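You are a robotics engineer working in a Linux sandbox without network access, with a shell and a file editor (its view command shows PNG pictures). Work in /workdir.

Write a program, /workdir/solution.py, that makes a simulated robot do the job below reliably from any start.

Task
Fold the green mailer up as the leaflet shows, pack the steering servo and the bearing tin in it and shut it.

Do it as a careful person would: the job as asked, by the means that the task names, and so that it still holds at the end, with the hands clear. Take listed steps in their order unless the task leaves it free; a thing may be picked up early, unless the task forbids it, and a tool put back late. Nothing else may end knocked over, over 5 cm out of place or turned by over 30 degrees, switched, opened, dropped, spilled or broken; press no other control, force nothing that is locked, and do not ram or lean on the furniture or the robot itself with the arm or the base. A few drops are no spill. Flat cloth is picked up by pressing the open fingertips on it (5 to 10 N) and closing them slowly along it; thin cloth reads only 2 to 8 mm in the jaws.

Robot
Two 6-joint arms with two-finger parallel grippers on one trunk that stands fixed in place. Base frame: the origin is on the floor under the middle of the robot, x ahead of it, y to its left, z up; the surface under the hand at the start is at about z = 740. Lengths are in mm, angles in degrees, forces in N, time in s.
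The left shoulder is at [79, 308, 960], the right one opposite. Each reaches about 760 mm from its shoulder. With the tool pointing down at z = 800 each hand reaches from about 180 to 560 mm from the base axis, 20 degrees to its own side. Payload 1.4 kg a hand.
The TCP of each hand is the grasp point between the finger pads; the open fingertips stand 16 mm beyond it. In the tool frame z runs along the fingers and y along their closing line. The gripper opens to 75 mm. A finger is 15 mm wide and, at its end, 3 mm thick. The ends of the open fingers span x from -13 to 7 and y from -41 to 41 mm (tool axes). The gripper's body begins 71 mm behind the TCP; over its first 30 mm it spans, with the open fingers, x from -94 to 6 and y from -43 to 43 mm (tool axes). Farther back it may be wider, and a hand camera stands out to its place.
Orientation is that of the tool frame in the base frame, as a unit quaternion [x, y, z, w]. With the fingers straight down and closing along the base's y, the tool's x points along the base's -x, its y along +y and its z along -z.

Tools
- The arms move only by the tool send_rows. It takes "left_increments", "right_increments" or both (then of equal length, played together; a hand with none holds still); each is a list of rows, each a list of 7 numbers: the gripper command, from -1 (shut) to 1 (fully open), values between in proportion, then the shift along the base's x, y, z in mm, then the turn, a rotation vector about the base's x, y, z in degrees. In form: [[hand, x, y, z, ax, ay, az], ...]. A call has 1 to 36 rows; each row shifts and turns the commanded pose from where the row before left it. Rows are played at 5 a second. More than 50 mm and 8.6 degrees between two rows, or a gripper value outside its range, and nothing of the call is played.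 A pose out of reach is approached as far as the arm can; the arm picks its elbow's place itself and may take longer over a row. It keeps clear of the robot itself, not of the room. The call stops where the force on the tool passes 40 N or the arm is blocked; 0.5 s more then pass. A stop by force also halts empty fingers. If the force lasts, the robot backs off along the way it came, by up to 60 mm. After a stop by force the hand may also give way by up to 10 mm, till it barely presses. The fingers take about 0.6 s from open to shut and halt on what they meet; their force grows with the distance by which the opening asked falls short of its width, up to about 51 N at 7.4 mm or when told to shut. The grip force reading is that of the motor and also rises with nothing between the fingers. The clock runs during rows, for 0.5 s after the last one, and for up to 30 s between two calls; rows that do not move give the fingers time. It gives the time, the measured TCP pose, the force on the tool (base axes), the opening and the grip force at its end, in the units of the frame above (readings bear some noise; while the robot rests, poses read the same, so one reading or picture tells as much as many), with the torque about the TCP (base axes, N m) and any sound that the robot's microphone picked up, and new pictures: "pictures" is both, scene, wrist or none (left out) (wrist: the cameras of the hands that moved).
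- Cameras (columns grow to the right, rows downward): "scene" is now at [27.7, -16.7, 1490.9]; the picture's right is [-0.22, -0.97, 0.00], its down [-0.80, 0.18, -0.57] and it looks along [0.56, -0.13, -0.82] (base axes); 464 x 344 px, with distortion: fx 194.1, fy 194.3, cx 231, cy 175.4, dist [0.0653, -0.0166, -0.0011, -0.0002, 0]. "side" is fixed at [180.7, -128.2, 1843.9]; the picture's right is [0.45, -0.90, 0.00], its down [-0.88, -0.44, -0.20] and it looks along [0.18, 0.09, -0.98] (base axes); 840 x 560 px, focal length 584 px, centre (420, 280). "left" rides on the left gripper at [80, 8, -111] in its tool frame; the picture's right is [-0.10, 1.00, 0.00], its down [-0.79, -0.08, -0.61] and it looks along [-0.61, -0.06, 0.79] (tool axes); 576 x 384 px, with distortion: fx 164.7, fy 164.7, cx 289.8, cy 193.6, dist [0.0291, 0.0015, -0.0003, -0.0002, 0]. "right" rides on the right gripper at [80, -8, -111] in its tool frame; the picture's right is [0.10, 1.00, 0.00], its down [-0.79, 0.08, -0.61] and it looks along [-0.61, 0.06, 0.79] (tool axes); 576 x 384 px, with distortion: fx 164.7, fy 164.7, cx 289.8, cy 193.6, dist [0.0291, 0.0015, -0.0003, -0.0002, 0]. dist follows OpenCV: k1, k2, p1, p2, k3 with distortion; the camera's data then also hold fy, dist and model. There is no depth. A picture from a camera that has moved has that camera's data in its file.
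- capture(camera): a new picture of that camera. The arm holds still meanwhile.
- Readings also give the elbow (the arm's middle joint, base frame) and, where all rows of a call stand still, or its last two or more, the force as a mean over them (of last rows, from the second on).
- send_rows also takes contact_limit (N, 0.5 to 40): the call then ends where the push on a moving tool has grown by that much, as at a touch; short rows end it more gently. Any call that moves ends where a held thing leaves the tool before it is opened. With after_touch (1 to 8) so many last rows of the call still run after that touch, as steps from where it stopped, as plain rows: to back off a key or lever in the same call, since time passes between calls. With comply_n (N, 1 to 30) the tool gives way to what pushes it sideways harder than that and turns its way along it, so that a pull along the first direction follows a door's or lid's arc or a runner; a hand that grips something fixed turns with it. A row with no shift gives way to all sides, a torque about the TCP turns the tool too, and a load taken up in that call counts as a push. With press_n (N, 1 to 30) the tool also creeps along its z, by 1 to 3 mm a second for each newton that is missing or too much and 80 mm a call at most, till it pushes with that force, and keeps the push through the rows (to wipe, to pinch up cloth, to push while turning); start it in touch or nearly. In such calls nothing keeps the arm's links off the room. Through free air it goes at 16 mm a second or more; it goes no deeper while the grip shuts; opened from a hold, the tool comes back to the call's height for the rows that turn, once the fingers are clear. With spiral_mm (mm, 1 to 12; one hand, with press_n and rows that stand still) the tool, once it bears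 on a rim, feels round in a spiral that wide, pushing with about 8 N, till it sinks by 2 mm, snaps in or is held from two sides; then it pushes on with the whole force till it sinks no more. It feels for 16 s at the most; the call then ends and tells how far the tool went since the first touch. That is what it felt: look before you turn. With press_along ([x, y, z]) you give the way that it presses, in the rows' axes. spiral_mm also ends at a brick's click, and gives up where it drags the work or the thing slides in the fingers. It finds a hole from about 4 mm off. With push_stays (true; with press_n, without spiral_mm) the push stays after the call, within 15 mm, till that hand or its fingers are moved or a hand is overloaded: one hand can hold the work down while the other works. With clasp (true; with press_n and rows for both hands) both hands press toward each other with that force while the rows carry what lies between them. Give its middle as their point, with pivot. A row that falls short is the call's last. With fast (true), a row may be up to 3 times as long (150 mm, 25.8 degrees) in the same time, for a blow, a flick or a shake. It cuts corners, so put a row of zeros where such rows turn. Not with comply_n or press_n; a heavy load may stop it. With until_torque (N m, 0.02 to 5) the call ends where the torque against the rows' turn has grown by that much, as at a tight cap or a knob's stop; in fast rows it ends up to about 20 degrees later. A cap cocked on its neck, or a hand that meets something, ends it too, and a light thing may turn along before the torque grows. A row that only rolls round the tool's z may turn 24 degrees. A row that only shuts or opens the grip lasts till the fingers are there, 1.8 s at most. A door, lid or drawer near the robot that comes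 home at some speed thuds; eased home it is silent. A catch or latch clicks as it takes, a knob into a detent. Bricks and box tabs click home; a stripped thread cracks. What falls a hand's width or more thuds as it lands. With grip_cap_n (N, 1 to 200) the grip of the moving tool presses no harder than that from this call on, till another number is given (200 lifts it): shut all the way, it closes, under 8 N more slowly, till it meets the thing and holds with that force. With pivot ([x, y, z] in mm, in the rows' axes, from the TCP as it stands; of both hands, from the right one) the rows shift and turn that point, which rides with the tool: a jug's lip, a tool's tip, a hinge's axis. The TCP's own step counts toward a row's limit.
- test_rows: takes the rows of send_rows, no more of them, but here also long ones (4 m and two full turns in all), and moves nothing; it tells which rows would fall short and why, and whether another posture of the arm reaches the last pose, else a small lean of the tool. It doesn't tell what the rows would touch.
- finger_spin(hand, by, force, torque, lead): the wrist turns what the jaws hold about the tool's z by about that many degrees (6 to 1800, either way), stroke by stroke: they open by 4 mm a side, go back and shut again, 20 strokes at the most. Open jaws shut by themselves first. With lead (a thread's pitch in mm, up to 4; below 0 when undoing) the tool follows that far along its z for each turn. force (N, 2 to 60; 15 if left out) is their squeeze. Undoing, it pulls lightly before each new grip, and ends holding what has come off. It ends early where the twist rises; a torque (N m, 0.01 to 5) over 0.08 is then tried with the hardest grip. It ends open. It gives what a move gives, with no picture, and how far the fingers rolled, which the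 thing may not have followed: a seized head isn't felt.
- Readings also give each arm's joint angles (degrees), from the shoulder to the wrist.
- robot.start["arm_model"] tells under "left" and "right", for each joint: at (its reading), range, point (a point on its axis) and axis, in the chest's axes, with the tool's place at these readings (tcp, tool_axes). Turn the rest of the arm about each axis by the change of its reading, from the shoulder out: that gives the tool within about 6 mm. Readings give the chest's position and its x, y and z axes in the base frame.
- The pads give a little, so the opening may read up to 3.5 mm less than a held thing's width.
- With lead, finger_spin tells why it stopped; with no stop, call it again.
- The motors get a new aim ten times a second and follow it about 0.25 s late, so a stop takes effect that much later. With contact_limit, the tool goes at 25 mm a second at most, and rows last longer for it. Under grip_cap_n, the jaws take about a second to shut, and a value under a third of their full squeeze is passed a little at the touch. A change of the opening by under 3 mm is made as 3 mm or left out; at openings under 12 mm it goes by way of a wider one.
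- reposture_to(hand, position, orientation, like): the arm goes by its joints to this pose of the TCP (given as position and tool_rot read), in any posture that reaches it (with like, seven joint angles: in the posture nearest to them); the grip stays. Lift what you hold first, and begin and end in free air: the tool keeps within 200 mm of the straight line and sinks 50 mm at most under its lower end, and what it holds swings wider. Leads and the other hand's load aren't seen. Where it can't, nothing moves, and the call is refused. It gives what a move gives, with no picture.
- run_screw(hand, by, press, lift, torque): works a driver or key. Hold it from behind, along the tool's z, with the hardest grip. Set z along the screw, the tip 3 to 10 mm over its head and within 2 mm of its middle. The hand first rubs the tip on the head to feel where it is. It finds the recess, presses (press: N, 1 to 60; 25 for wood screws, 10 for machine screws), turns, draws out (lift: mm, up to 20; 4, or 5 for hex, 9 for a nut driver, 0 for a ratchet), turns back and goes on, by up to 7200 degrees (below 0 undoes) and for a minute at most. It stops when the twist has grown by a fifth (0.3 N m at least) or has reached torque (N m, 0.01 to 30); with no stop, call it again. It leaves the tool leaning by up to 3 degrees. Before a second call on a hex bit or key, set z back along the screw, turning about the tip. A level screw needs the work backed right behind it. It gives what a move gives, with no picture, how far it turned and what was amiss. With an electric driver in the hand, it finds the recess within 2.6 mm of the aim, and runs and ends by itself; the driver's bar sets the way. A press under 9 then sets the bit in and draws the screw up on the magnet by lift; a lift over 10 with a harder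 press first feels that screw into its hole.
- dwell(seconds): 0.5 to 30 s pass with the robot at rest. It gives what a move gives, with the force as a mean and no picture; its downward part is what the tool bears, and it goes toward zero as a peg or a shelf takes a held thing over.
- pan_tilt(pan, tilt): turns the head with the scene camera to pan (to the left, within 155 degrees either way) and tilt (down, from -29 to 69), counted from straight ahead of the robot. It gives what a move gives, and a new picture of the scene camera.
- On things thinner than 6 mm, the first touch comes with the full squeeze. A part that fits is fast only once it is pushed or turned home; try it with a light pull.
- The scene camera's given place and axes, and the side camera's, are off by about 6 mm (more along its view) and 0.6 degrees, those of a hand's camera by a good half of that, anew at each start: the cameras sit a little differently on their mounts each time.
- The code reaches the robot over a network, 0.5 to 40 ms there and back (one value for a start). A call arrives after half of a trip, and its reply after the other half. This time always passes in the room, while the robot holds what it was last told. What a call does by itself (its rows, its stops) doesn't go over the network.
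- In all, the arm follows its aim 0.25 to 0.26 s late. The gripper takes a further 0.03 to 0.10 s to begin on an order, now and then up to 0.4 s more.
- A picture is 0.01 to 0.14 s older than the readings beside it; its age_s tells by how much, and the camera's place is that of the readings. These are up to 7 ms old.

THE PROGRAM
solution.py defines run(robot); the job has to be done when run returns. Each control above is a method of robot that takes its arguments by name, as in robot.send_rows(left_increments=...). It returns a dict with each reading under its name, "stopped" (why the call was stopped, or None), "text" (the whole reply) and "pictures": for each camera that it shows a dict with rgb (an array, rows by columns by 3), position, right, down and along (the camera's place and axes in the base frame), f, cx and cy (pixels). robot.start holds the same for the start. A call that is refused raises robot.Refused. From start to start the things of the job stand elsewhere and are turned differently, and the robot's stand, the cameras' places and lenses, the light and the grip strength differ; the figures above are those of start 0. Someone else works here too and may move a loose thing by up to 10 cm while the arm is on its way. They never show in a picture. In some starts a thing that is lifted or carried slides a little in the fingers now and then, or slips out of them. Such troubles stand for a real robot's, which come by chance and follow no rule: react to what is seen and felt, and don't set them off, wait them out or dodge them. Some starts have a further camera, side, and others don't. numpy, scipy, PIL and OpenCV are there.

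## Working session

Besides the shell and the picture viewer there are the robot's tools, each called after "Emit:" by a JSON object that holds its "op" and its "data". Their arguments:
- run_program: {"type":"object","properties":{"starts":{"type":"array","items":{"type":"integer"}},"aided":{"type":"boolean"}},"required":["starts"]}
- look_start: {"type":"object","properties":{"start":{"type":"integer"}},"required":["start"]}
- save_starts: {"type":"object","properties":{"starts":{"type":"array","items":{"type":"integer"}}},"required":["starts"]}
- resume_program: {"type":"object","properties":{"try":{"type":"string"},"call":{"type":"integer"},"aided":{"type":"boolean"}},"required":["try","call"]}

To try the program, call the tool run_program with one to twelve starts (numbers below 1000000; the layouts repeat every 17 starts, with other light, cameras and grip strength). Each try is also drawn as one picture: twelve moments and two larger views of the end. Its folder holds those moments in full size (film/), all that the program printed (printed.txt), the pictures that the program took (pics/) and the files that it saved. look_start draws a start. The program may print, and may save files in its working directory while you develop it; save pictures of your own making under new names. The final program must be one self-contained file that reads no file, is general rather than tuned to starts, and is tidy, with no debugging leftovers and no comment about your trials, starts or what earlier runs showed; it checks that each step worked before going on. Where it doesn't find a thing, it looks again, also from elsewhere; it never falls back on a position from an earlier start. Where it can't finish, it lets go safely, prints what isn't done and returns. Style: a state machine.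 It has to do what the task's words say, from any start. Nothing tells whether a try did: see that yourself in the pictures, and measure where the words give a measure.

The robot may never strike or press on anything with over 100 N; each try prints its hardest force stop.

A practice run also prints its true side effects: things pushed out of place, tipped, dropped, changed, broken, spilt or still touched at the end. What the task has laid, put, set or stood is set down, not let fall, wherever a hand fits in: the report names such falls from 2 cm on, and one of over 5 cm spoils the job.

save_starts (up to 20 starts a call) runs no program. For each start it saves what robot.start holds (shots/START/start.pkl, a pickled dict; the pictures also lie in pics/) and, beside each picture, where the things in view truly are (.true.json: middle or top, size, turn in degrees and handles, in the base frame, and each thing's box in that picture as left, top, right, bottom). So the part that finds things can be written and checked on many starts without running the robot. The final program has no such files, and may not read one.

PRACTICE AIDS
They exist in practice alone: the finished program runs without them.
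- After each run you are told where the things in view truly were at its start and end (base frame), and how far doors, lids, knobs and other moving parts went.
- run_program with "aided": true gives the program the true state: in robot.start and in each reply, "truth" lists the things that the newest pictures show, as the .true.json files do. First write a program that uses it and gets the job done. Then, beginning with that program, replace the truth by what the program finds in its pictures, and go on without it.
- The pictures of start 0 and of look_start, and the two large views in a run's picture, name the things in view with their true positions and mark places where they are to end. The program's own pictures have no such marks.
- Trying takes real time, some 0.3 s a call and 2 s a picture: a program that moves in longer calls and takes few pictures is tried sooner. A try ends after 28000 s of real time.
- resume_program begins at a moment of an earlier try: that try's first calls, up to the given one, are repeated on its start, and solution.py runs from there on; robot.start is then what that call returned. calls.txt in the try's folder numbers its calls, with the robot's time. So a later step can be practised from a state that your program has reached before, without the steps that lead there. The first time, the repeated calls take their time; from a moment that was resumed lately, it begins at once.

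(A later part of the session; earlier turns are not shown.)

Emit:
{"op": "run_program", "data": {"starts": [6001,6002,6003,6004,6005,6006,6007,6008,6009,6010,6011,6012]}}

```text
start 6001: the program ran to its end; ended at 1353 s after 711 calls; force stops 1, the hardest at 40 N; side effects: none; picture: runs/129_start6001/film.png
truly, at the start (base frame, mm): green mailer middle [383.0, -140.0, 741.0], turned -120.0 degrees; steering servo middle [473.0, 240.0, 750.0], turned -125.0 degrees; green mailer inside top [386.0, -142.0, 743.0], turned -120.0 degrees; bearing tin middle [466.0, -376.0, 748.0], turned -86.0 degrees; green mailer right outer wall middle [323.0, -244.0, 741.0], turned to -0.0 degrees (shut 90.0, open 0.0); green mailer right wall top middle [306.0, -273.0, 741.0], turned to 0.0 degrees (shut 90.0, open 0.0); green mailer right inner wall middle [290.0, -301.0, 741.0], turned to 0.0 degrees (shut 90.0, open 0.0); green mailer right front ear middle [256.0, -195.0, 741.0], turned to -0.0 degrees (shut 90.0, open 0.0); green mailer right back ear middle [399.0, -277.0, 741.0], turned to 0.0 degrees (shut 90.0, open 0.0); green mailer front wall middle [310.0, -98.0, 741.0], turned to 0.0 degrees (shut 90.0, open 0.0); green mailer back wall middle [455.0, -182.0, 741.0], turned to -0.0 degrees (shut 90.0, open 0.0); green mailer right lid wing middle [476.0, -310.0, 741.0], turned to 0.0 degrees (shut 90.0, open 0.0); green mailer lid middle [526.0, -222.0, 741.0], turned to -0.0 degrees (shut 90.0, open 0.0); green mailer left outer wall middle [443.0, -35.0, 741.0], turned to -0.0 degrees (shut 90.0, open 0.0); green mailer left front ear middle [367.0, -3.0, 741.0], turned to -0.0 degrees (shut 90.0, open 0.0); green mailer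 left back ear middle [509.0, -84.0, 741.0], turned to 0.0 degrees (shut 90.0, open 0.0)
truly, at the end (base frame, mm): green mailer middle [340.0, -211.0, 795.0], turned -72.0 degrees; steering servo middle [412.0, 438.0, 750.0], turned 180.0 degrees; green mailer inside top [342.0, -210.0, 791.0], turned -72.0 degrees; bearing tin middle [405.0, -433.0, 748.0], turned -146.0 degrees; green mailer right front ear middle [391.0, -288.0, 836.0], turned to 85.8 degrees (shut 90.0, open 0.0); green mailer right outer wall middle [394.0, -311.0, 798.0], turned to 44.5 degrees (shut 90.0, open 0.0); green mailer right wall top middle [423.0, -325.0, 803.0], turned to 36.7 degrees (shut 90.0, open 0.0); green mailer front wall middle [357.0, -206.0, 859.0], turned to 78.1 degrees (shut 90.0, open 0.0); green mailer right inner wall middle [431.0, -296.0, 806.0], turned to 71.3 degrees (shut 90.0, open 0.0); green mailer right back ear middle [403.0, -285.0, 765.0], turned to 83.7 degrees (shut 90.0, open 0.0); green mailer back wall middle [377.0, -199.0, 742.0], turned to 79.8 degrees (shut 90.0, open 0.0); green mailer left front ear middle [334.0, -111.0, 838.0], turned to 65.6 degrees (shut 90.0, open 0.0); green mailer right lid wing middle [486.0, -270.0, 742.0], turned to 1.3 degrees (shut 90.0, open 0.0); green mailer left outer wall middle [304.0, -96.0, 795.0], turned to 1.0 degrees (shut 90.0, open 0.0); green mailer left back ear middle [348.0, -113.0, 765.0], turned to 82.6 degrees (shut 90.0, open 0.0); green mailer lid middle [455.0, -174.0, 741.0], turned to 0.1 degrees (shut 90.0, open 0.0)
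truly, parts that move: green mailer right outer wall turns from 90 (shut) to 0 (open) degrees: -0 at the start, -0 to 90.4 on the way, 44.5 at the end; green mailer right wall top turns from 90 (shut) to 0 (open) degrees: 0 at the start, -6.8 to 68.2 on the way, 36.7 at the end; green mailer right inner wall turns from 90 (shut) to 0 (open) degrees: 0 at the start, -0.5 to 120.9 on the way, 71.3 at the end; green mailer right front ear turns from 90 (shut) to 0 (open) degrees: -0 at the start, -14.1 to 144.5 on the way, 85.8 at the end; green mailer right back ear turns from 90 (shut) to 0 (open) degrees: 0 at the start, -9.7 to 140.7 on the way, 83.7 at the end; green mailer front wall turns from 90 (shut) to 0 (open) degrees: 0 at the start, 0 to 141.6 on the way, 78.1 at the end; green mailer back wall turns from 90 (shut) to 0 (open) degrees: -0 at the start, -0.1 to 92.4 on the way, 79.8 at the end; green mailer right lid wing turns from 90 (shut) to 0 (open) degrees: 0 at the start, 0 to 2.6 on the way, 1.3 at the end
make_side: stopped in row 10 (right hand): the force on the tool passed its limit at 40 N (the readings are from after the stop); the commanded pose is now the measured one
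inspect: the mailer doesn't look as expected
inspect: the mailer doesn't look as expected
inspect: the mailer doesn't look as expected
inspect: the mailer doesn't look as expected
inspect: the mailer doesn't look as expected
inspect: the mailer doesn't look as expected
inspect: the mailer doesn't look as expected
inspect: the mailer doesn't look as expected
inspect: the mailer doesn't look as expected
inspect: the mailer doesn't look as expected
inspect: the mailer doesn't look as expected
inspect: the mailer doesn't look as expected
inspect: the mailer doesn't look as expected
inspect: the mailer doesn't look as expected
inspect: the mailer doesn't look as expected
inspect: the mailer doesn't look as expected
inspect: the mailer doesn't look as expected
inspect: the mailer doesn't look as expected
inspect: the mailer doesn't look as expected
inspect: the mailer doesn't look as expected
inspect: the mailer doesn't look as expected
inspect: the mailer doesn't look as expected
inspect: the mailer doesn't look as expected
inspect: the mailer doesn't look as expected
inspect: the mailer doesn't look as expected
Gave up at the step recover. Not done: folding the box, packing the steering servo, packing the bearing tin, shutting the lid.

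start 6002: the program ran to its end; ended at 1176 s after 530 calls; force stops 0; side effects: none; picture: runs/129_start6002/film.png
truly, at the start (base frame, mm): green mailer middle [347.0, -81.0, 741.0], turned -75.0 degrees; steering servo middle [400.0, 230.0, 750.0], turned -81.0 degrees; green mailer inside top [351.0, -80.0, 743.0], turned -75.0 degrees; bearing tin middle [402.0, -412.0, 748.0], turned -112.0 degrees; green mailer left wall top middle [309.0, 68.0, 741.0], turned to 0.0 degrees (shut 90.0, open 0.0); green mailer left inner wall middle [301.0, 99.0, 741.0], turned to 0.0 degrees (shut 90.0, open 0.0); green mailer left outer wall middle [317.0, 36.0, 741.0], turned to -0.0 degrees (shut 90.0, open 0.0); green mailer left back ear middle [399.0, 47.0, 741.0], turned to 0.0 degrees (shut 90.0, open 0.0); green mailer left front ear middle [240.0, 6.0, 741.0], turned to -0.0 degrees (shut 90.0, open 0.0); green mailer left lid wing middle [482.0, 59.0, 741.0], turned to 0.0 degrees (shut 90.0, open 0.0); green mailer back wall middle [428.0, -60.0, 741.0], turned to -0.0 degrees (shut 90.0, open 0.0); green mailer right front ear middle [296.0, -209.0, 741.0], turned to -0.0 degrees (shut 90.0, open 0.0); green mailer front wall middle [267.0, -102.0, 741.0], turned to 0.0 degrees (shut 90.0, open 0.0); green mailer right outer wall middle [377.0, -197.0, 741.0], turned to -0.0 degrees (shut 90.0, open 0.0); green mailer right wall top middle [386.0, -229.0, 741.0], turned to 0.0 degrees (shut 90.0, open 0.0); green mailer lid middle [507.0, -39.0, 741.0], turned to -0.0 degrees (shut 90.0, open 0.0)
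truly, at the end (base frame, mm): green mailer middle [386.0, 2.0, 741.0], turned -100.0 degrees; green mailer inside top [390.0, 1.0, 743.0], turned -100.0 degrees; bearing tin middle [387.0, -27.0, 751.0], turned -124.0 degrees; green mailer right wall top middle [371.0, -84.0, 801.0], turned to 80.1 degrees (shut 90.0, open 0.0); green mailer left front ear middle [372.0, 94.0, 770.0], turned to 89.5 degrees (shut 90.0, open 0.0); green mailer left wall top middle [402.0, 88.0, 801.0], turned to 84.6 degrees (shut 90.0, open 0.0); green mailer right front ear middle [341.0, -79.0, 770.0], turned to 89.5 degrees (shut 90.0, open 0.0); green mailer right outer wall middle [370.0, -87.0, 771.0], turned to 89.6 degrees (shut 90.0, open 0.0); green mailer right inner wall middle [371.0, -80.0, 773.0], turned to 99.1 degrees (shut 90.0, open 0.0); green mailer left outer wall middle [403.0, 92.0, 771.0], turned to 89.5 degrees (shut 90.0, open 0.0); green mailer left inner wall middle [402.0, 85.0, 772.0], turned to 94.6 degrees (shut 90.0, open 0.0); green mailer left lid wing middle [401.0, 78.0, 777.0], turned to 95.3 degrees (shut 90.0, open 0.0)
truly, parts that move: green mailer left wall top turns from 90 (shut) to 0 (open) degrees: 0 at the start, -2.7 to 98.5 on the way, 84.6 at the end; green mailer left inner wall turns from 90 (shut) to 0 (open) degrees: 0 at the start, -0.8 to 106.9 on the way, 94.6 at the end; green mailer left outer wall turns from 90 (shut) to 0 (open) degrees: -0 at the start, -0 to 90.4 on the way, 89.5 at the end; green mailer left back ear turns from 90 (shut) to 0 (open) degrees: 0 at the start, -1 to 143.1 on the way, 89.5 at the end; green mailer left front ear turns from 90 (shut) to 0 (open) degrees: -0 at the start, -16.6 to 143.9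 on the way, 89.5 at the end; green mailer left lid wing turns from 90 (shut) to 0 (open) degrees: 0 at the start, 0 to 159.6 on the way, 95.3 at the end; green mailer back wall turns from 90 (shut) to 0 (open) degrees: -0 at the start, -0 to 91.3 on the way, 91.2 at the end; green mailer right front ear turns from 90 (shut) to 0 (open) degrees: -0 at the start, -16.6 to 143.8 on the way, 89.5 at the end
The mailer is folded, packed and shut.

start 6003: the program ran to its end; ended at 1241 s after 557 calls; force stops 0; side effects: none; picture: runs/129_start6003/film.png
truly, at the start (base frame, mm): green mailer middle [443.0, 142.0, 741.0], turned -102.0 degrees; steering servo middle [431.0, 402.0, 750.0], turned -120.0 degrees; green mailer inside top [447.0, 141.0, 743.0], turned -102.0 degrees; bearing tin middle [463.0, -230.0, 748.0], turned -66.0 degrees; green mailer left front ear middle [385.0, 268.0, 741.0], turned to -0.0 degrees (shut 90.0, open 0.0); green mailer left inner wall middle [481.0, 324.0, 741.0], turned to 0.0 degrees (shut 90.0, open 0.0); green mailer left wall top middle [474.0, 292.0, 741.0], turned to 0.0 degrees (shut 90.0, open 0.0); green mailer left outer wall middle [467.0, 260.0, 741.0], turned to -0.0 degrees (shut 90.0, open 0.0); green mailer right inner wall middle [405.0, -40.0, 741.0], turned to 0.0 degrees (shut 90.0, open 0.0)
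truly, at the end (base frame, mm): green mailer middle [392.0, 5.0, 741.0], turned -99.0 degrees; steering servo middle [403.0, 31.0, 753.0], turned 173.0 degrees; green mailer inside top [396.0, 5.0, 743.0], turned -99.0 degrees; bearing tin middle [390.0, -23.0, 751.0], turned -79.0 degrees; green mailer left front ear middle [375.0, 96.0, 770.0], turned to 89.5 degrees (shut 90.0, open 0.0); green mailer right wall top middle [379.0, -82.0, 801.0], turned to 77.3 degrees (shut 90.0, open 0.0); green mailer left wall top middle [405.0, 92.0, 801.0], turned to 84.4 degrees (shut 90.0, open 0.0); green mailer right front ear middle [349.0, -77.0, 770.0], turned to 89.5 degrees (shut 90.0, open 0.0); green mailer right outer wall middle [379.0, -85.0, 771.0], turned to 89.7 degrees (shut 90.0, open 0.0); green mailer left outer wall middle [406.0, 95.0, 771.0], turned to 89.6 degrees (shut 90.0, open 0.0); green mailer right inner wall middle [380.0, -78.0, 773.0], turned to 101.8 degrees (shut 90.0, open 0.0); green mailer left inner wall middle [405.0, 88.0, 772.0], turned to 94.9 degrees (shut 90.0, open 0.0); green mailer right lid wing middle [381.0, -73.0, 777.0], turned to 93.0 degrees (shut 90.0, open 0.0); green mailer left lid wing middle [405.0, 82.0, 777.0], turned to 95.4 degrees (shut 90.0, open 0.0); green mailer right back ear middle [409.0, -86.0, 769.0], turned to 89.5 degrees (shut 90.0, open 0.0)
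truly, parts that move: green mailer left front ear turns from 90 (shut) to 0 (open) degrees: -0 at the start, -19.7 to 145.2 on the way, 89.5 at the end; green mailer left inner wall turns from 90 (shut) to 0 (open) degrees: 0 at the start, 0 to 110.5 on the way, 94.9 at the end; green mailer left wall top turns from 90 (shut) to 0 (open) degrees: 0 at the start, 0 to 99.1 on the way, 84.4 at the end; green mailer left outer wall turns from 90 (shut) to 0 (open) degrees: -0 at the start, -0 to 90.4 on the way, 89.6 at the end; green mailer right inner wall turns from 90 (shut) to 0 (open) degrees: 0 at the start, -0.6 to 112.1 on the way, 101.8 at the end; green mailer front wall turns from 90 (shut) to 0 (open) degrees: 0 at the start, 0 to 143.4 on the way, 89.2 at the end; green mailer left back ear turns from 90 (shut) to 0 (open) degrees: 0 at the start, -1 to 140.8 on the way, 89.5 at the end; green mailer right front ear turns from 90 (shut) to 0 (open) degrees: -0 at the start, -19.7 to 140.9 on the way, 89.5 at the end
The mailer is folded, packed and shut.

start 6004: the program ran to its end; ended at 1352 s after 614 calls; force stops 1, the hardest at 40 N; side effects: none; picture: runs/129_start6004/film.png
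truly, at the start (base frame, mm): green mailer middle [306.0, 51.0, 741.0], turned -63.0 degrees; steering servo middle [428.0, 345.0, 750.0], turned -89.0 degrees; green mailer inside top [310.0, 52.0, 743.0], turned -63.0 degrees; bearing tin middle [385.0, -256.0, 748.0], turned -71.0 degrees; green mailer right front ear middle [285.0, -86.0, 741.0], turned to -0.0 degrees (shut 90.0, open 0.0); green mailer right outer wall middle [362.0, -56.0, 741.0], turned to -0.0 degrees (shut 90.0, open 0.0); green mailer right wall top middle [377.0, -86.0, 741.0], turned to 0.0 degrees (shut 90.0, open 0.0); green mailer right inner wall middle [392.0, -114.0, 741.0], turned to 0.0 degrees (shut 90.0, open 0.0); green mailer right back ear middle [430.0, -10.0, 741.0], turned to 0.0 degrees (shut 90.0, open 0.0); green mailer front wall middle [232.0, 12.0, 741.0], turned to 0.0 degrees (shut 90.0, open 0.0); green mailer back wall middle [380.0, 89.0, 741.0], turned to -0.0 degrees (shut 90.0, open 0.0); green mailer right lid wing middle [500.0, 37.0, 741.0], turned to 0.0 degrees (shut 90.0, open 0.0); green mailer left front ear middle [182.0, 111.0, 741.0], turned to -0.0 degrees (shut 90.0, open 0.0); green mailer lid middle [453.0, 127.0, 741.0], turned to -0.0 degrees (shut 90.0, open 0.0); green mailer left outer wall middle [251.0, 157.0, 741.0], turned to -0.0 degrees (shut 90.0, open 0.0); green mailer left back ear middle [328.0, 187.0, 741.0], turned to 0.0 degrees (shut 90.0, open 0.0)
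truly, at the end (base frame, mm): green mailer middle [397.0, 8.0, 741.0], turned -102.0 degrees; steering servo middle [409.0, 37.0, 753.0], turned -8.0 degrees; green mailer inside top [401.0, 7.0, 743.0], turned -102.0 degrees; bearing tin middle [394.0, -23.0, 751.0], turned -99.0 degrees; green mailer left front ear middle [386.0, 100.0, 770.0], turned to 89.5 degrees (shut 90.0, open 0.0); green mailer right wall top middle [378.0, -78.0, 801.0], turned to 78.9 degrees (shut 90.0, open 0.0); green mailer left wall top middle [416.0, 93.0, 801.0], turned to 83.6 degrees (shut 90.0, open 0.0); green mailer right outer wall middle [377.0, -81.0, 771.0], turned to 89.6 degrees (shut 90.0, open 0.0); green mailer right front ear middle [348.0, -71.0, 770.0], turned to 89.5 degrees (shut 90.0, open 0.0); green mailer left outer wall middle [416.0, 97.0, 771.0], turned to 89.6 degrees (shut 90.0, open 0.0); green mailer right inner wall middle [379.0, -74.0, 773.0], turned to 100.3 degrees (shut 90.0, open 0.0); green mailer left inner wall middle [415.0, 90.0, 772.0], turned to 95.7 degrees (shut 90.0, open 0.0); green mailer right back ear middle [407.0, -84.0, 769.0], turned to 89.5 degrees (shut 90.0, open 0.0); green mailer right lid wing middle [381.0, -69.0, 777.0], turned to 92.3 degrees (shut 90.0, open 0.0); green mailer left lid wing middle [414.0, 84.0, 777.0], turned to 94.4 degrees (shut 90.0, open 0.0)
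truly, parts that move: green mailer right front ear turns from 90 (shut) to 0 (open) degrees: -0 at the start, -14.4 to 141.7 on the way, 89.5 at the end; green mailer right outer wall turns from 90 (shut) to 0 (open) degrees: -0 at the start, -0 to 90.4 on the way, 89.6 at the end; green mailer right wall top turns from 90 (shut) to 0 (open) degrees: 0 at the start, -0.1 to 83.7 on the way, 78.9 at the end; green mailer right inner wall turns from 90 (shut) to 0 (open) degrees: 0 at the start, -0.1 to 111.6 on the way, 100.3 at the end; green mailer right back ear turns from 90 (shut) to 0 (open) degrees: 0 at the start, -10.1 to 136.6 on the way, 89.5 at the end; green mailer front wall turns from 90 (shut) to 0 (open) degrees: 0 at the start, 0 to 141.8 on the way, 89.2 at the end; green mailer back wall turns from 90 (shut) to 0 (open) degrees: -0 at the start, -0.1 to 91.3 on the way, 91.2 at the end; green mailer right lid wing turns from 90 (shut) to 0 (open) degrees: 0 at the start, 0 to 156.9 on the way, 92.3 at the end
crack_front: stopped in row 14 (left hand): the force on the tool passed its limit at 40 N (the readings are from after the stop); the commanded pose is now the measured one
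The mailer is folded, packed and shut.

start 6005: the program ran to its end; ended at 1140 s after 518 calls; force stops 0; side effects: none; picture: runs/129_start6005/film.png
truly, at the start (base frame, mm): green mailer middle [408.0, -49.0, 741.0], turned -134.0 degrees; steering servo middle [515.0, 273.0, 750.0], turned -80.0 degrees; green mailer inside top [411.0, -52.0, 743.0], turned -134.0 degrees; bearing tin middle [532.0, -377.0, 748.0], turned -70.0 degrees; green mailer front wall middle [349.0, 9.0, 741.0], turned to 0.0 degrees (shut 90.0, open 0.0); green mailer left front ear middle [427.0, 88.0, 741.0], turned to -0.0 degrees (shut 90.0, open 0.0); green mailer right front ear middle [272.0, -72.0, 741.0], turned to -0.0 degrees (shut 90.0, open 0.0); green mailer left outer wall middle [492.0, 37.0, 741.0], turned to -0.0 degrees (shut 90.0, open 0.0); green mailer left wall top middle [515.0, 61.0, 741.0], turned to 0.0 degrees (shut 90.0, open 0.0); green mailer left inner wall middle [538.0, 84.0, 741.0], turned to 0.0 degrees (shut 90.0, open 0.0); green mailer right outer wall middle [324.0, -136.0, 741.0], turned to -0.0 degrees (shut 90.0, open 0.0); green mailer back wall middle [468.0, -107.0, 741.0], turned to -0.0 degrees (shut 90.0, open 0.0); green mailer right wall top middle [302.0, -159.0, 741.0], turned to -0.0 degrees (shut 90.0, open 0.0); green mailer left back ear middle [545.0, -27.0, 741.0], turned to 0.0 degrees (shut 90.0, open 0.0); green mailer right inner wall middle [279.0, -182.0, 741.0], turned to 0.0 degrees (shut 90.0, open 0.0); green mailer right back ear middle [390.0, -186.0, 741.0], turned to 0.0 degrees (shut 90.0, open 0.0)
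truly, at the end (base frame, mm): green mailer middle [385.0, 11.0, 741.0], turned -104.0 degrees; steering servo middle [400.0, 41.0, 753.0], turned -6.0 degrees; green mailer inside top [389.0, 10.0, 743.0], turned -104.0 degrees; bearing tin middle [381.0, -18.0, 751.0], turned -87.0 degrees; green mailer left front ear middle [376.0, 103.0, 770.0], turned to 89.5 degrees (shut 90.0, open 0.0); green mailer left wall top middle [406.0, 96.0, 801.0], turned to 85.3 degrees (shut 90.0, open 0.0); green mailer right wall top middle [363.0, -75.0, 801.0], turned to 80.7 degrees (shut 90.0, open 0.0); green mailer left outer wall middle [407.0, 99.0, 771.0], turned to 89.5 degrees (shut 90.0, open 0.0); green mailer right outer wall middle [363.0, -78.0, 771.0], turned to 89.6 degrees (shut 90.0, open 0.0); green mailer left inner wall middle [405.0, 92.0, 772.0], turned to 93.9 degrees (shut 90.0, open 0.0); green mailer right front ear middle [334.0, -67.0, 770.0], turned to 89.5 degrees (shut 90.0, open 0.0); green mailer left lid wing middle [404.0, 86.0, 777.0], turned to 94.0 degrees (shut 90.0, open 0.0); green mailer right inner wall middle [364.0, -71.0, 773.0], turned to 98.5 degrees (shut 90.0, open 0.0); green mailer right back ear middle [392.0, -82.0, 769.0], turned to 89.5 degrees (shut 90.0, open 0.0); green mailer right lid wing middle [367.0, -65.0, 777.0], turned to 95.5 degrees (shut 90.0, open 0.0); green mailer left back ear middle [435.0, 88.0, 769.0], turned to 89.5 degrees (shut 90.0, open 0.0)
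truly, parts that move: green mailer front wall turns from 90 (shut) to 0 (open) degrees: 0 at the start, 0 to 143.3 on the way, 89.2 at the end; green mailer left front ear turns from 90 (shut) to 0 (open) degrees: -0 at the start, -19.2 to 147.7 on the way, 89.5 at the end; green mailer right front ear turns from 90 (shut) to 0 (open) degrees: -0 at the start, -19.2 to 142.8 on the way, 89.5 at the end; green mailer left outer wall turns from 90 (shut) to 0 (open) degrees: -0 at the start, -0 to 90.4 on the way, 89.5 at the end; green mailer left wall top turns from 90 (shut) to 0 (open) degrees: 0 at the start, 0 to 99.3 on the way, 85.3 at the end; green mailer left inner wall turns from 90 (shut) to 0 (open) degrees: 0 at the start, 0 to 107.6 on the way, 93.9 at the end; green mailer right outer wall turns from 90 (shut) to 0 (open) degrees: -0 at the start, -1.4 to 90.4 on the way, 89.6 at the end; green mailer back wall turns from 90 (shut) to 0 (open) degrees: -0 at the start, -0 to 91.3 on the way, 91.2 at the end
The mailer is folded, packed and shut.

start 6006: the program ran to its end; ended at 1205 s after 562 calls; force stops 0; side effects: none; picture: runs/129_start6006/film.png
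truly, at the start (base frame, mm): green mailer middle [265.0, 93.0, 741.0], turned -96.0 degrees; steering servo middle [334.0, 384.0, 750.0], turned -64.0 degrees; green mailer inside top [269.0, 93.0, 743.0], turned -96.0 degrees; bearing tin middle [353.0, -258.0, 748.0], turned -113.0 degrees; green mailer right wall top middle [249.0, -59.0, 741.0], turned to 0.0 degrees (shut 90.0, open 0.0); green mailer right outer wall middle [252.0, -26.0, 741.0], turned to -0.0 degrees (shut 90.0, open 0.0); green mailer right inner wall middle [245.0, -91.0, 741.0], turned to 0.0 degrees (shut 90.0, open 0.0); green mailer right back ear middle [335.0, -26.0, 741.0], turned to 0.0 degrees (shut 90.0, open 0.0); green mailer left wall top middle [281.0, 246.0, 741.0], turned to 0.0 degrees (shut 90.0, open 0.0); green mailer right front ear middle [171.0, -9.0, 741.0], turned to -0.0 degrees (shut 90.0, open 0.0); green mailer left inner wall middle [284.0, 278.0, 741.0], turned to 0.0 degrees (shut 90.0, open 0.0); green mailer left outer wall middle [277.0, 213.0, 741.0], turned to -0.0 degrees (shut 90.0, open 0.0); green mailer left back ear middle [358.0, 195.0, 741.0], turned to 0.0 degrees (shut 90.0, open 0.0); green mailer right lid wing middle [419.0, -24.0, 741.0], turned to 0.0 degrees (shut 90.0, open 0.0); green mailer left front ear middle [195.0, 213.0, 741.0], turned to -0.0 degrees (shut 90.0, open 0.0); green mailer back wall middle [348.0, 85.0, 741.0], turned to -0.0 degrees (shut 90.0, open 0.0)
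truly, at the end (base frame, mm): green mailer middle [393.0, 2.0, 741.0], turned -97.0 degrees; steering servo middle [399.0, 27.0, 753.0], turned -3.0 degrees; bearing tin middle [392.0, -26.0, 751.0], turned -168.0 degrees; green mailer right wall top middle [382.0, -85.0, 801.0], turned to 81.0 degrees (shut 90.0, open 0.0); green mailer left front ear middle [373.0, 93.0, 770.0], turned to 89.5 degrees (shut 90.0, open 0.0); green mailer left wall top middle [403.0, 89.0, 801.0], turned to 84.5 degrees (shut 90.0, open 0.0); green mailer right front ear middle [352.0, -81.0, 770.0], turned to 89.5 degrees (shut 90.0, open 0.0); blue phase lead middle [604.0, 467.0, 750.0]; green mailer right outer wall middle [382.0, -88.0, 771.0], turned to 89.6 degrees (shut 90.0, open 0.0); green mailer left outer wall middle [404.0, 93.0, 771.0], turned to 89.5 degrees (shut 90.0, open 0.0); orange phase lead middle [603.0, -409.0, 750.0]; green mailer right inner wall middle [383.0, -81.0, 773.0], turned to 98.2 degrees (shut 90.0, open 0.0); green mailer left inner wall middle [403.0, 86.0, 772.0], turned to 94.8 degrees (shut 90.0, open 0.0); green mailer left lid wing middle [403.0, 79.0, 777.0], turned to 94.9 degrees (shut 90.0, open 0.0); yellow phase lead middle [603.0, 557.0, 750.0]; green mailer right back ear middle [412.0, -88.0, 769.0], turned to 89.5 degrees (shut 90.0, open 0.0)
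truly, parts that move: green mailer right wall top turns from 90 (shut) to 0 (open) degrees: 0 at the start, -2.5 to 89.2 on the way, 81 at the end; green mailer right outer wall turns from 90 (shut) to 0 (open) degrees: -0 at the start, -0.8 to 90.4 on the way, 89.6 at the end; green mailer right inner wall turns from 90 (shut) to 0 (open) degrees: 0 at the start, -0.6 to 111.1 on the way, 98.2 at the end; green mailer right back ear turns from 90 (shut) to 0 (open) degrees: 0 at the start, -11.1 to 138.7 on the way, 89.5 at the end; green mailer left wall top turns from 90 (shut) to 0 (open) degrees: 0 at the start, 0 to 99.3 on the way, 84.5 at the end; green mailer right front ear turns from 90 (shut) to 0 (open) degrees: -0 at the start, -14.2 to 145.8 on the way, 89.5 at the end; green mailer left inner wall turns from 90 (shut) to 0 (open) degrees: 0 at the start, 0 to 107.6 on the way, 94.8 at the end; green mailer left outer wall turns from 90 (shut) to 0 (open) degrees: -0 at the start, -0 to 90.4 on the way, 89.5 at the end
The mailer is folded, packed and shut.

start 6007: the program ran to its end; ended at 1190 s after 537 calls; force stops 0; side effects: none; picture: runs/129_start6007/film.png
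truly, at the start (base frame, mm): green mailer middle [451.0, -69.0, 741.0], turned -84.0 degrees; steering servo middle [493.0, 266.0, 750.0], turned -95.0 degrees; green mailer inside top [455.0, -68.0, 743.0], turned -84.0 degrees; bearing tin middle [521.0, -368.0, 748.0], turned -95.0 degrees; green mailer left front ear middle [358.0, 33.0, 741.0], turned to -0.0 degrees (shut 90.0, open 0.0); green mailer left wall top middle [435.0, 84.0, 741.0], turned to 0.0 degrees (shut 90.0, open 0.0); green mailer left inner wall middle [432.0, 116.0, 741.0], turned to 0.0 degrees (shut 90.0, open 0.0); green mailer left outer wall middle [439.0, 51.0, 741.0], turned to -0.0 degrees (shut 90.0, open 0.0); green mailer front wall middle [369.0, -78.0, 741.0], turned to 0.0 degrees (shut 90.0, open 0.0); green mailer left back ear middle [521.0, 50.0, 741.0], turned to 0.0 degrees (shut 90.0, open 0.0); green mailer back wall middle [535.0, -60.0, 741.0], turned to -0.0 degrees (shut 90.0, open 0.0); green mailer right front ear middle [381.0, -188.0, 741.0], turned to -0.0 degrees (shut 90.0, open 0.0); green mailer left lid wing middle [606.0, 49.0, 741.0], turned to 0.0 degrees (shut 90.0, open 0.0); green mailer right outer wall middle [464.0, -189.0, 741.0], turned to -0.0 degrees (shut 90.0, open 0.0); green mailer lid middle [616.0, -51.0, 741.0], turned to -0.0 degrees (shut 90.0, open 0.0); green mailer right wall top middle [468.0, -221.0, 741.0], turned to 0.0 degrees (shut 90.0, open 0.0)
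truly, at the end (base frame, mm): green mailer middle [392.0, 12.0, 741.0], turned -98.0 degrees; green mailer inside top [396.0, 12.0, 743.0], turned -98.0 degrees; bearing tin middle [388.0, -17.0, 751.0], turned -136.0 degrees; green mailer left front ear middle [374.0, 103.0, 770.0], turned to 89.5 degrees (shut 90.0, open 0.0); green mailer left wall top middle [404.0, 99.0, 801.0], turned to 84.5 degrees (shut 90.0, open 0.0); green mailer right wall top middle [380.0, -74.0, 801.0], turned to 78.9 degrees (shut 90.0, open 0.0); green mailer left outer wall middle [404.0, 103.0, 771.0], turned to 89.5 degrees (shut 90.0, open 0.0); green mailer left inner wall middle [403.0, 96.0, 772.0], turned to 94.8 degrees (shut 90.0, open 0.0); green mailer right front ear middle [349.0, -70.0, 770.0], turned to 89.5 degrees (shut 90.0, open 0.0); green mailer right outer wall middle [379.0, -78.0, 771.0], turned to 89.6 degrees (shut 90.0, open 0.0); green mailer left lid wing middle [403.0, 90.0, 777.0], turned to 93.7 degrees (shut 90.0, open 0.0); green mailer right inner wall middle [380.0, -71.0, 773.0], turned to 100.3 degrees (shut 90.0, open 0.0); green mailer right lid wing middle [382.0, -65.0, 777.0], turned to 92.5 degrees (shut 90.0, open 0.0); green mailer right back ear middle [409.0, -78.0, 769.0], turned to 89.5 degrees (shut 90.0, open 0.0); green mailer left back ear middle [433.0, 95.0, 769.0], turned to 89.5 degrees (shut 90.0, open 0.0)
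truly, parts that move: green mailer left front ear turns from 90 (shut) to 0 (open) degrees: -0 at the start, -14.5 to 146.3 on the way, 89.5 at the end; green mailer left wall top turns from 90 (shut) to 0 (open) degrees: 0 at the start, -3.4 to 98.5 on the way, 84.5 at the end; green mailer left inner wall turns from 90 (shut) to 0 (open) degrees: 0 at the start, -0.6 to 110.6 on the way, 94.8 at the end; green mailer left outer wall turns from 90 (shut) to 0 (open) degrees: -0 at the start, -2.9 to 90.4 on the way, 89.5 at the end; green mailer front wall turns from 90 (shut) to 0 (open) degrees: 0 at the start, 0 to 141.8 on the way, 89.3 at the end; green mailer left back ear turns from 90 (shut) to 0 (open) degrees: 0 at the start, -0.9 to 138 on the way, 89.5 at the end; green mailer back wall turns from 90 (shut) to 0 (open) degrees: -0 at the start, -0 to 91.3 on the way, 91.1 at the end; green mailer right front ear turns from 90 (shut) to 0 (open) degrees: -0 at the start, -14.5 to 144.4 on the way, 89.5 at the end
The mailer is folded, packed and shut.

start 6008: the program ran to its end; ended at 1059 s after 473 calls; force stops 0; side effects: none; picture: runs/129_start6008/film.png
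truly, at the start (base frame, mm): green mailer middle [460.0, 139.0, 741.0], turned -36.0 degrees; steering servo middle [475.0, 419.0, 750.0], turned -112.0 degrees; green mailer inside top [463.0, 143.0, 743.0], turned -36.0 degrees; bearing tin middle [490.0, -228.0, 748.0], turned -78.0 degrees; green mailer front wall middle [412.0, 72.0, 741.0], turned to 0.0 degrees (shut 90.0, open 0.0); green mailer right front ear middle [503.0, 8.0, 741.0], turned to -0.0 degrees (shut 90.0, open 0.0); green mailer left front ear middle [322.0, 138.0, 741.0], turned to -0.0 degrees (shut 90.0, open 0.0); green mailer right outer wall middle [558.0, 69.0, 741.0], turned to -0.0 degrees (shut 90.0, open 0.0); green mailer left outer wall middle [362.0, 210.0, 741.0], turned to -0.0 degrees (shut 90.0, open 0.0); green mailer right wall top middle [585.0, 50.0, 741.0], turned to 0.0 degrees (shut 90.0, open 0.0); green mailer left wall top middle [336.0, 229.0, 741.0], turned to 0.0 degrees (shut 90.0, open 0.0); green mailer right inner wall middle [611.0, 31.0, 741.0], turned to 0.0 degrees (shut 90.0, open 0.0); green mailer left inner wall middle [310.0, 248.0, 741.0], turned to 0.0 degrees (shut 90.0, open 0.0); green mailer left lid wing middle [475.0, 333.0, 741.0], turned to 0.0 degrees (shut 90.0, open 0.0); green mailer back wall middle [509.0, 207.0, 741.0], turned to -0.0 degrees (shut 90.0, open 0.0); green mailer left back ear middle [418.0, 271.0, 741.0], turned to 0.0 degrees (shut 90.0, open 0.0)
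truly, at the end (base frame, mm): green mailer middle [384.0, 16.0, 741.0], turned -104.0 degrees; steering servo middle [395.0, 42.0, 753.0], turned 167.0 degrees; green mailer inside top [388.0, 15.0, 743.0], turned -104.0 degrees; bearing tin middle [380.0, -15.0, 751.0], turned -91.0 degrees; green mailer left front ear middle [376.0, 109.0, 770.0], turned to 89.5 degrees (shut 90.0, open 0.0); green mailer left wall top middle [406.0, 101.0, 801.0], turned to 83.4 degrees (shut 90.0, open 0.0); green mailer left outer wall middle [407.0, 105.0, 771.0], turned to 89.6 degrees (shut 90.0, open 0.0); green mailer left inner wall middle [405.0, 98.0, 772.0], turned to 95.8 degrees (shut 90.0, open 0.0); green mailer right wall top middle [363.0, -69.0, 801.0], turned to 80.5 degrees (shut 90.0, open 0.0); green mailer left lid wing middle [404.0, 91.0, 777.0], turned to 95.1 degrees (shut 90.0, open 0.0); green mailer right outer wall middle [362.0, -72.0, 771.0], turned to 89.6 degrees (shut 90.0, open 0.0); green mailer right front ear middle [333.0, -61.0, 770.0], turned to 89.5 degrees (shut 90.0, open 0.0); green mailer right inner wall middle [364.0, -65.0, 773.0], turned to 98.7 degrees (shut 90.0, open 0.0); green mailer right back ear middle [391.0, -76.0, 769.0], turned to 89.5 degrees (shut 90.0, open 0.0); green mailer left back ear middle [435.0, 94.0, 769.0], turned to 89.5 degrees (shut 90.0, open 0.0); green mailer right lid wing middle [366.0, -60.0, 777.0], turned to 91.2 degrees (shut 90.0, open 0.0)
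truly, parts that move: green mailer front wall turns from 90 (shut) to 0 (open) degrees: 0 at the start, 0 to 142.8 on the way, 89.3 at the end; green mailer right front ear turns from 90 (shut) to 0 (open) degrees: -0 at the start, -17.9 to 141.1 on the way, 89.5 at the end; green mailer left front ear turns from 90 (shut) to 0 (open) degrees: -0 at the start, -17.9 to 145 on the way, 89.5 at the end; green mailer right outer wall turns from 90 (shut) to 0 (open) degrees: -0 at the start, -0 to 90.4 on the way, 89.6 at the end; green mailer left outer wall turns from 90 (shut) to 0 (open) degrees: -0 at the start, -6.6 to 90.4 on the way, 89.6 at the end; green mailer right wall top turns from 90 (shut) to 0 (open) degrees: 0 at the start, 0 to 88.2 on the way, 80.5 at the end; green mailer left wall top turns from 90 (shut) to 0 (open) degrees: 0 at the start, -0.8 to 99.3 on the way, 83.4 at the end; green mailer right inner wall turns from 90 (shut) to 0 (open) degrees: 0 at the start, -0.1 to 113.6 on the way, 98.7 at the end
The mailer is folded, packed and shut.

start 6009: the program ran to its end; ended at 1122 s after 497 calls; force stops 0; side effects: none; picture: runs/129_start6009/film.png
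truly, at the start (base frame, mm): green mailer middle [407.0, -181.0, 741.0], turned -108.0 degrees; steering servo middle [484.0, 186.0, 750.0], turned -83.0 degrees; green mailer inside top [410.0, -183.0, 743.0], turned -108.0 degrees; bearing tin middle [458.0, -413.0, 748.0], turned -96.0 degrees; green mailer right outer wall middle [370.0, -296.0, 741.0], turned to -0.0 degrees (shut 90.0, open 0.0); green mailer right wall top middle [360.0, -328.0, 741.0], turned to 0.0 degrees (shut 90.0, open 0.0); green mailer right front ear middle [295.0, -263.0, 741.0], turned to -0.0 degrees (shut 90.0, open 0.0); green mailer right inner wall middle [351.0, -358.0, 741.0], turned to 0.0 degrees (shut 90.0, open 0.0); green mailer right back ear middle [451.0, -312.0, 741.0], turned to 0.0 degrees (shut 90.0, open 0.0); green mailer front wall middle [327.0, -156.0, 741.0], turned to 0.0 degrees (shut 90.0, open 0.0); green mailer back wall middle [486.0, -206.0, 741.0], turned to -0.0 degrees (shut 90.0, open 0.0); green mailer right lid wing middle [534.0, -328.0, 741.0], turned to 0.0 degrees (shut 90.0, open 0.0); green mailer lid middle [564.0, -231.0, 741.0], turned to -0.0 degrees (shut 90.0, open 0.0); green mailer left front ear middle [362.0, -51.0, 741.0], turned to -0.0 degrees (shut 90.0, open 0.0); green mailer left outer wall middle [443.0, -66.0, 741.0], turned to -0.0 degrees (shut 90.0, open 0.0); green mailer left back ear middle [518.0, -100.0, 741.0], turned to 0.0 degrees (shut 90.0, open 0.0)
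truly, at the end (base frame, mm): green mailer middle [391.0, 4.0, 741.0], turned -99.0 degrees; steering servo middle [402.0, 33.0, 753.0], turned -6.0 degrees; green mailer inside top [395.0, 3.0, 743.0], turned -99.0 degrees; green mailer left front ear middle [374.0, 95.0, 770.0], turned to 89.5 degrees (shut 90.0, open 0.0); green mailer left wall top middle [404.0, 91.0, 801.0], turned to 82.5 degrees (shut 90.0, open 0.0); green mailer right wall top middle [377.0, -83.0, 801.0], turned to 78.5 degrees (shut 90.0, open 0.0); green mailer left outer wall middle [405.0, 94.0, 771.0], turned to 89.6 degrees (shut 90.0, open 0.0); green mailer right front ear middle [347.0, -78.0, 770.0], turned to 89.5 degrees (shut 90.0, open 0.0); green mailer right outer wall middle [376.0, -86.0, 771.0], turned to 89.6 degrees (shut 90.0, open 0.0); green mailer left inner wall middle [404.0, 87.0, 772.0], turned to 96.7 degrees (shut 90.0, open 0.0); green mailer left lid wing middle [404.0, 82.0, 777.0], turned to 89.9 degrees (shut 90.0, open 0.0); green mailer right inner wall middle [377.0, -79.0, 773.0], turned to 100.7 degrees (shut 90.0, open 0.0); green mailer right lid wing middle [379.0, -73.0, 777.0], turned to 95.2 degrees (shut 90.0, open 0.0); green mailer left back ear middle [434.0, 86.0, 769.0], turned to 89.5 degrees (shut 90.0, open 0.0)
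truly, parts that move: green mailer right outer wall turns from 90 (shut) to 0 (open) degrees: -0 at the start, -0.3 to 90.4 on the way, 89.6 at the end; green mailer right wall top turns from 90 (shut) to 0 (open) degrees: 0 at the start, -7.3 to 81 on the way, 78.5 at the end; green mailer right front ear turns from 90 (shut) to 0 (open) degrees: -0 at the start, -14.6 to 142.2 on the way, 89.5 at the end; green mailer right inner wall turns from 90 (shut) to 0 (open) degrees: 0 at the start, -0.5 to 112.7 on the way, 100.7 at the end; green mailer right back ear turns from 90 (shut) to 0 (open) degrees: 0 at the start, -10.1 to 137.9 on the way, 89.5 at the end; green mailer front wall turns from 90 (shut) to 0 (open) degrees: 0 at the start, 0 to 141.9 on the way, 89.3 at the end; green mailer back wall turns from 90 (shut) to 0 (open) degrees: -0 at the start, -0 to 91.3 on the way, 91.2 at the end; green mailer right lid wing turns from 90 (shut) to 0 (open) degrees: 0 at the start, 0 to 160.1 on the way, 95.2 at the end
The mailer is folded, packed and shut.

start 6010: the program ran to its end; ended at 1184 s after 536 calls; force stops 0; side effects: none; picture: runs/129_start6010/film.png
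truly, at the start (base frame, mm): green mailer middle [479.0, 57.0, 741.0], turned -84.0 degrees; steering servo middle [495.0, 321.0, 750.0], turned -89.0 degrees; green mailer inside top [483.0, 58.0, 743.0], turned -84.0 degrees; bearing tin middle [527.0, -296.0, 748.0], turned -124.0 degrees; green mailer right front ear middle [410.0, -62.0, 741.0], turned to -0.0 degrees (shut 90.0, open 0.0); green mailer front wall middle [397.0, 48.0, 741.0], turned to 0.0 degrees (shut 90.0, open 0.0); green mailer right outer wall middle [493.0, -62.0, 741.0], turned to -0.0 degrees (shut 90.0, open 0.0); green mailer right wall top middle [497.0, -95.0, 741.0], turned to 0.0 degrees (shut 90.0, open 0.0); green mailer right inner wall middle [500.0, -127.0, 741.0], turned to 0.0 degrees (shut 90.0, open 0.0); green mailer left front ear middle [385.0, 159.0, 741.0], turned to -0.0 degrees (shut 90.0, open 0.0); green mailer right back ear middle [574.0, -44.0, 741.0], turned to 0.0 degrees (shut 90.0, open 0.0); green mailer back wall middle [563.0, 67.0, 741.0], turned to -0.0 degrees (shut 90.0, open 0.0); green mailer left outer wall middle [466.0, 177.0, 741.0], turned to -0.0 degrees (shut 90.0, open 0.0); green mailer left wall top middle [462.0, 210.0, 741.0], turned to 0.0 degrees (shut 90.0, open 0.0); green mailer right lid wing middle [656.0, -24.0, 741.0], turned to 0.0 degrees (shut 90.0, open 0.0); green mailer left back ear middle [549.0, 177.0, 741.0], turned to 0.0 degrees (shut 90.0, open 0.0)
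truly, at the end (base frame, mm): green mailer middle [391.0, 15.0, 741.0], turned -100.0 degrees; steering servo middle [400.0, 44.0, 753.0], turned -4.0 degrees; bearing tin middle [390.0, -14.0, 751.0], turned -137.0 degrees; green mailer left front ear middle [376.0, 106.0, 770.0], turned to 89.5 degrees (shut 90.0, open 0.0); green mailer left wall top middle [406.0, 101.0, 801.0], turned to 84.3 degrees (shut 90.0, open 0.0); green mailer right wall top middle [376.0, -72.0, 801.0], turned to 80.8 degrees (shut 90.0, open 0.0); green mailer left outer wall middle [407.0, 105.0, 771.0], turned to 89.6 degrees (shut 90.0, open 0.0); green mailer left inner wall middle [406.0, 98.0, 772.0], turned to 95.0 degrees (shut 90.0, open 0.0); green mailer left lid wing middle [405.0, 91.0, 777.0], turned to 96.3 degrees (shut 90.0, open 0.0); green mailer right outer wall middle [376.0, -75.0, 771.0], turned to 89.6 degrees (shut 90.0, open 0.0); green mailer right inner wall middle [377.0, -68.0, 773.0], turned to 98.4 degrees (shut 90.0, open 0.0); green mailer right lid wing middle [379.0, -63.0, 777.0], turned to 92.8 degrees (shut 90.0, open 0.0); green mailer right back ear middle [406.0, -77.0, 769.0], turned to 89.5 degrees (shut 90.0, open 0.0); green mailer left back ear middle [436.0, 96.0, 769.0], turned to 89.5 degrees (shut 90.0, open 0.0)
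truly, parts that move: green mailer right front ear turns from 90 (shut) to 0 (open) degrees: -0 at the start, -16.1 to 142.7 on the way, 89.5 at the end; green mailer front wall turns from 90 (shut) to 0 (open) degrees: 0 at the start, 0 to 142.2 on the way, 89.2 at the end; green mailer right outer wall turns from 90 (shut) to 0 (open) degrees: -0 at the start, -0 to 90.4 on the way, 89.6 at the end; green mailer right wall top turns from 90 (shut) to 0 (open) degrees: 0 at the start, 0 to 85.1 on the way, 80.8 at the end; green mailer right inner wall turns from 90 (shut) to 0 (open) degrees: 0 at the start, 0 to 111.6 on the way, 98.4 at the end; green mailer left front ear turns from 90 (shut) to 0 (open) degrees: -0 at the start, -16.1 to 144.4 on the way, 89.5 at the end; green mailer right back ear turns from 90 (shut) to 0 (open) degrees: 0 at the start, -11.3 to 137.6 on the way, 89.5 at the end; green mailer back wall turns from 90 (shut) to 0 (open) degrees: -0 at the start, -0.1 to 91.3 on the way, 91.2 at the end
The mailer is folded, packed and shut.

start 6011: the program ran to its end; ended at 1152 s after 517 calls; force stops 0; side effects: none; picture: runs/129_start6011/film.png
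truly, at the start (base frame, mm): green mailer middle [473.0, -131.0, 741.0], turned -64.0 degrees; steering servo middle [536.0, 174.0, 750.0], turned -95.0 degrees; green mailer inside top [477.0, -129.0, 743.0], turned -64.0 degrees; bearing tin middle [562.0, -459.0, 748.0], turned -107.0 degrees; green mailer right front ear middle [449.0, -267.0, 741.0], turned to -0.0 degrees (shut 90.0, open 0.0); green mailer left inner wall middle [391.0, 36.0, 741.0], turned to 0.0 degrees (shut 90.0, open 0.0); green mailer front wall middle [399.0, -168.0, 741.0], turned to 0.0 degrees (shut 90.0, open 0.0)
truly, at the end (base frame, mm): green mailer middle [392.0, -1.0, 741.0], turned -99.0 degrees; steering servo middle [403.0, 29.0, 753.0], turned 0.0 degrees; green mailer inside top [396.0, -1.0, 743.0], turned -99.0 degrees; bearing tin middle [389.0, -28.0, 751.0], turned -118.0 degrees; green mailer right wall top middle [379.0, -87.0, 801.0], turned to 80.3 degrees (shut 90.0, open 0.0); green mailer right front ear middle [348.0, -83.0, 770.0], turned to 89.5 degrees (shut 90.0, open 0.0); green mailer right outer wall middle [378.0, -91.0, 771.0], turned to 89.6 degrees (shut 90.0, open 0.0); green mailer left front ear middle [375.0, 91.0, 770.0], turned to 89.5 degrees (shut 90.0, open 0.0); green mailer left wall top middle [405.0, 86.0, 801.0], turned to 82.8 degrees (shut 90.0, open 0.0); green mailer right inner wall middle [379.0, -84.0, 773.0], turned to 99.0 degrees (shut 90.0, open 0.0); green mailer right lid wing middle [381.0, -78.0, 777.0], turned to 93.8 degrees (shut 90.0, open 0.0); green mailer right back ear middle [408.0, -92.0, 769.0], turned to 89.5 degrees (shut 90.0, open 0.0); green mailer left outer wall middle [406.0, 89.0, 771.0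], turned to 89.6 degrees (shut 90.0, open 0.0); green mailer left inner wall middle [405.0, 82.0, 772.0], turned to 96.5 degrees (shut 90.0, open 0.0); green mailer left lid wing middle [405.0, 76.0, 777.0], turned to 93.9 degrees (shut 90.0, open 0.0)
truly, parts that move: green mailer right front ear turns from 90 (shut) to 0 (open) degrees: -0 at the start, -12.4 to 141.5 on the way, 89.5 at the end; green mailer left inner wall turns from 90 (shut) to 0 (open) degrees: 0 at the start, -0.3 to 108 on the way, 96.5 at the end; green mailer front wall turns from 90 (shut) to 0 (open) degrees: 0 at the start, -0.1 to 140.8 on the way, 89.3 at the end; green mailer right wall top turns from 90 (shut) to 0 (open) degrees: 0 at the start, -0.1 to 89.8 on the way, 80.3 at the end; green mailer right inner wall turns from 90 (shut) to 0 (open) degrees: 0 at the start, 0 to 112.2 on the way, 99 at the end; green mailer right outer wall turns from 90 (shut) to 0 (open) degrees: -0 at the start, -0 to 90.4 on the way, 89.6 at the end; green mailer left front ear turns from 90 (shut) to 0 (open) degrees: -0 at the start, -12.4 to 144.8 on the way, 89.5 at the end; green mailer left wall top turns from 90 (shut) to 0 (open) degrees: 0 at the start, -0.3 to 98.5 on the way, 82.8 at the end
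The mailer is folded, packed and shut.

start 6012: the program ran to its end; ended at 1165 s after 523 calls; force stops 0; side effects: none; picture: runs/129_start6012/film.png
truly, at the start (base frame, mm): green mailer middle [440.0, 125.0, 741.0], turned -70.0 degrees; steering servo middle [480.0, 342.0, 750.0], turned -82.0 degrees; green mailer inside top [443.0, 126.0, 743.0], turned -70.0 degrees; bearing tin middle [435.0, -275.0, 748.0], turned -84.0 degrees; green mailer right front ear middle [400.0, -8.0, 741.0], turned to -0.0 degrees (shut 90.0, open 0.0); green mailer front wall middle [361.0, 97.0, 741.0], turned to 0.0 degrees (shut 90.0, open 0.0); green mailer right wall top middle [491.0, -20.0, 741.0], turned to 0.0 degrees (shut 90.0, open 0.0); green mailer right outer wall middle [480.0, 11.0, 741.0], turned to -0.0 degrees (shut 90.0, open 0.0); green mailer right inner wall middle [502.0, -50.0, 741.0], turned to 0.0 degrees (shut 90.0, open 0.0); green mailer right back ear middle [554.0, 48.0, 741.0], turned to 0.0 degrees (shut 90.0, open 0.0); green mailer left front ear middle [325.0, 202.0, 741.0], turned to -0.0 degrees (shut 90.0, open 0.0); green mailer left inner wall middle [377.0, 299.0, 741.0], turned to 0.0 degrees (shut 90.0, open 0.0); green mailer back wall middle [518.0, 153.0, 741.0], turned to -0.0 degrees (shut 90.0, open 0.0); green mailer left wall top middle [388.0, 269.0, 741.0], turned to 0.0 degrees (shut 90.0, open 0.0); green mailer left outer wall middle [399.0, 238.0, 741.0], turned to -0.0 degrees (shut 90.0, open 0.0); green mailer right lid wing middle [630.0, 86.0, 741.0], turned to 0.0 degrees (shut 90.0, open 0.0)
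truly, at the end (base frame, mm): green mailer middle [379.0, -1.0, 741.0], turned -100.0 degrees; steering servo middle [388.0, 28.0, 753.0], turned -6.0 degrees; green mailer inside top [383.0, -1.0, 743.0], turned -100.0 degrees; bearing tin middle [375.0, -27.0, 751.0], turned -96.0 degrees; green mailer right wall top middle [364.0, -87.0, 801.0], turned to 82.3 degrees (shut 90.0, open 0.0); green mailer left front ear middle [363.0, 91.0, 770.0], turned to 89.5 degrees (shut 90.0, open 0.0); green mailer left wall top middle [393.0, 86.0, 801.0], turned to 83.9 degrees (shut 90.0, open 0.0); green mailer right front ear middle [334.0, -82.0, 770.0], turned to 89.5 degrees (shut 90.0, open 0.0); green mailer right outer wall middle [364.0, -90.0, 771.0], turned to 89.6 degrees (shut 90.0, open 0.0); green mailer right inner wall middle [365.0, -83.0, 772.0], turned to 96.9 degrees (shut 90.0, open 0.0); green mailer left outer wall middle [394.0, 89.0, 771.0], turned to 89.6 degrees (shut 90.0, open 0.0); green mailer right lid wing middle [367.0, -78.0, 777.0], turned to 94.1 degrees (shut 90.0, open 0.0); green mailer right back ear middle [394.0, -92.0, 769.0], turned to 89.5 degrees (shut 90.0, open 0.0); green mailer left inner wall middle [393.0, 82.0, 772.0], turned to 95.3 degrees (shut 90.0, open 0.0); green mailer left lid wing middle [393.0, 76.0, 777.0], turned to 93.7 degrees (shut 90.0, open 0.0)
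truly, parts that move: green mailer right front ear turns from 90 (shut) to 0 (open) degrees: -0 at the start, -20.1 to 145.2 on the way, 89.5 at the end; green mailer front wall turns from 90 (shut) to 0 (open) degrees: 0 at the start, 0 to 143.6 on the way, 89.3 at the end; green mailer right wall top turns from 90 (shut) to 0 (open) degrees: 0 at the start, 0 to 89.3 on the way, 82.3 at the end; green mailer right outer wall turns from 90 (shut) to 0 (open) degrees: -0 at the start, -0 to 90.4 on the way, 89.6 at the end; green mailer right inner wall turns from 90 (shut) to 0 (open) degrees: 0 at the start, 0 to 111.6 on the way, 96.9 at the end; green mailer right back ear turns from 90 (shut) to 0 (open) degrees: 0 at the start, -11 to 137.7 on the way, 89.5 at the end; green mailer left front ear turns from 90 (shut) to 0 (open) degrees: -0 at the start, -20.1 to 146.7 on the way, 89.5 at the end; green mailer left inner wall turns from 90 (shut) to 0 (open) degrees: 0 at the start, -1.4 to 109.5 on the way, 95.3 at the end
The mailer is folded, packed and shut.
```

```bash
cd /workdir; grep -n -i -E "stop" runs/129_start6001/calls.txt | head; ls runs/129_start6001/film; grep -n -i stop runs/129_start6004/calls.txt | head -3; python3 - <<'E'
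from PIL import Image
print(Image.open('/workdir/runs/129_start6001/film.png').size)
E
```

```text
00_0s.png
01_222s.png
02_822s.png
03_1082s.png
04_1129s.png
05_1175s.png
06_1225s.png
07_1248s.png
08_1272s.png
09_1297s.png
10_1333s.png
11_1353s.png
(1280, 1000)
```

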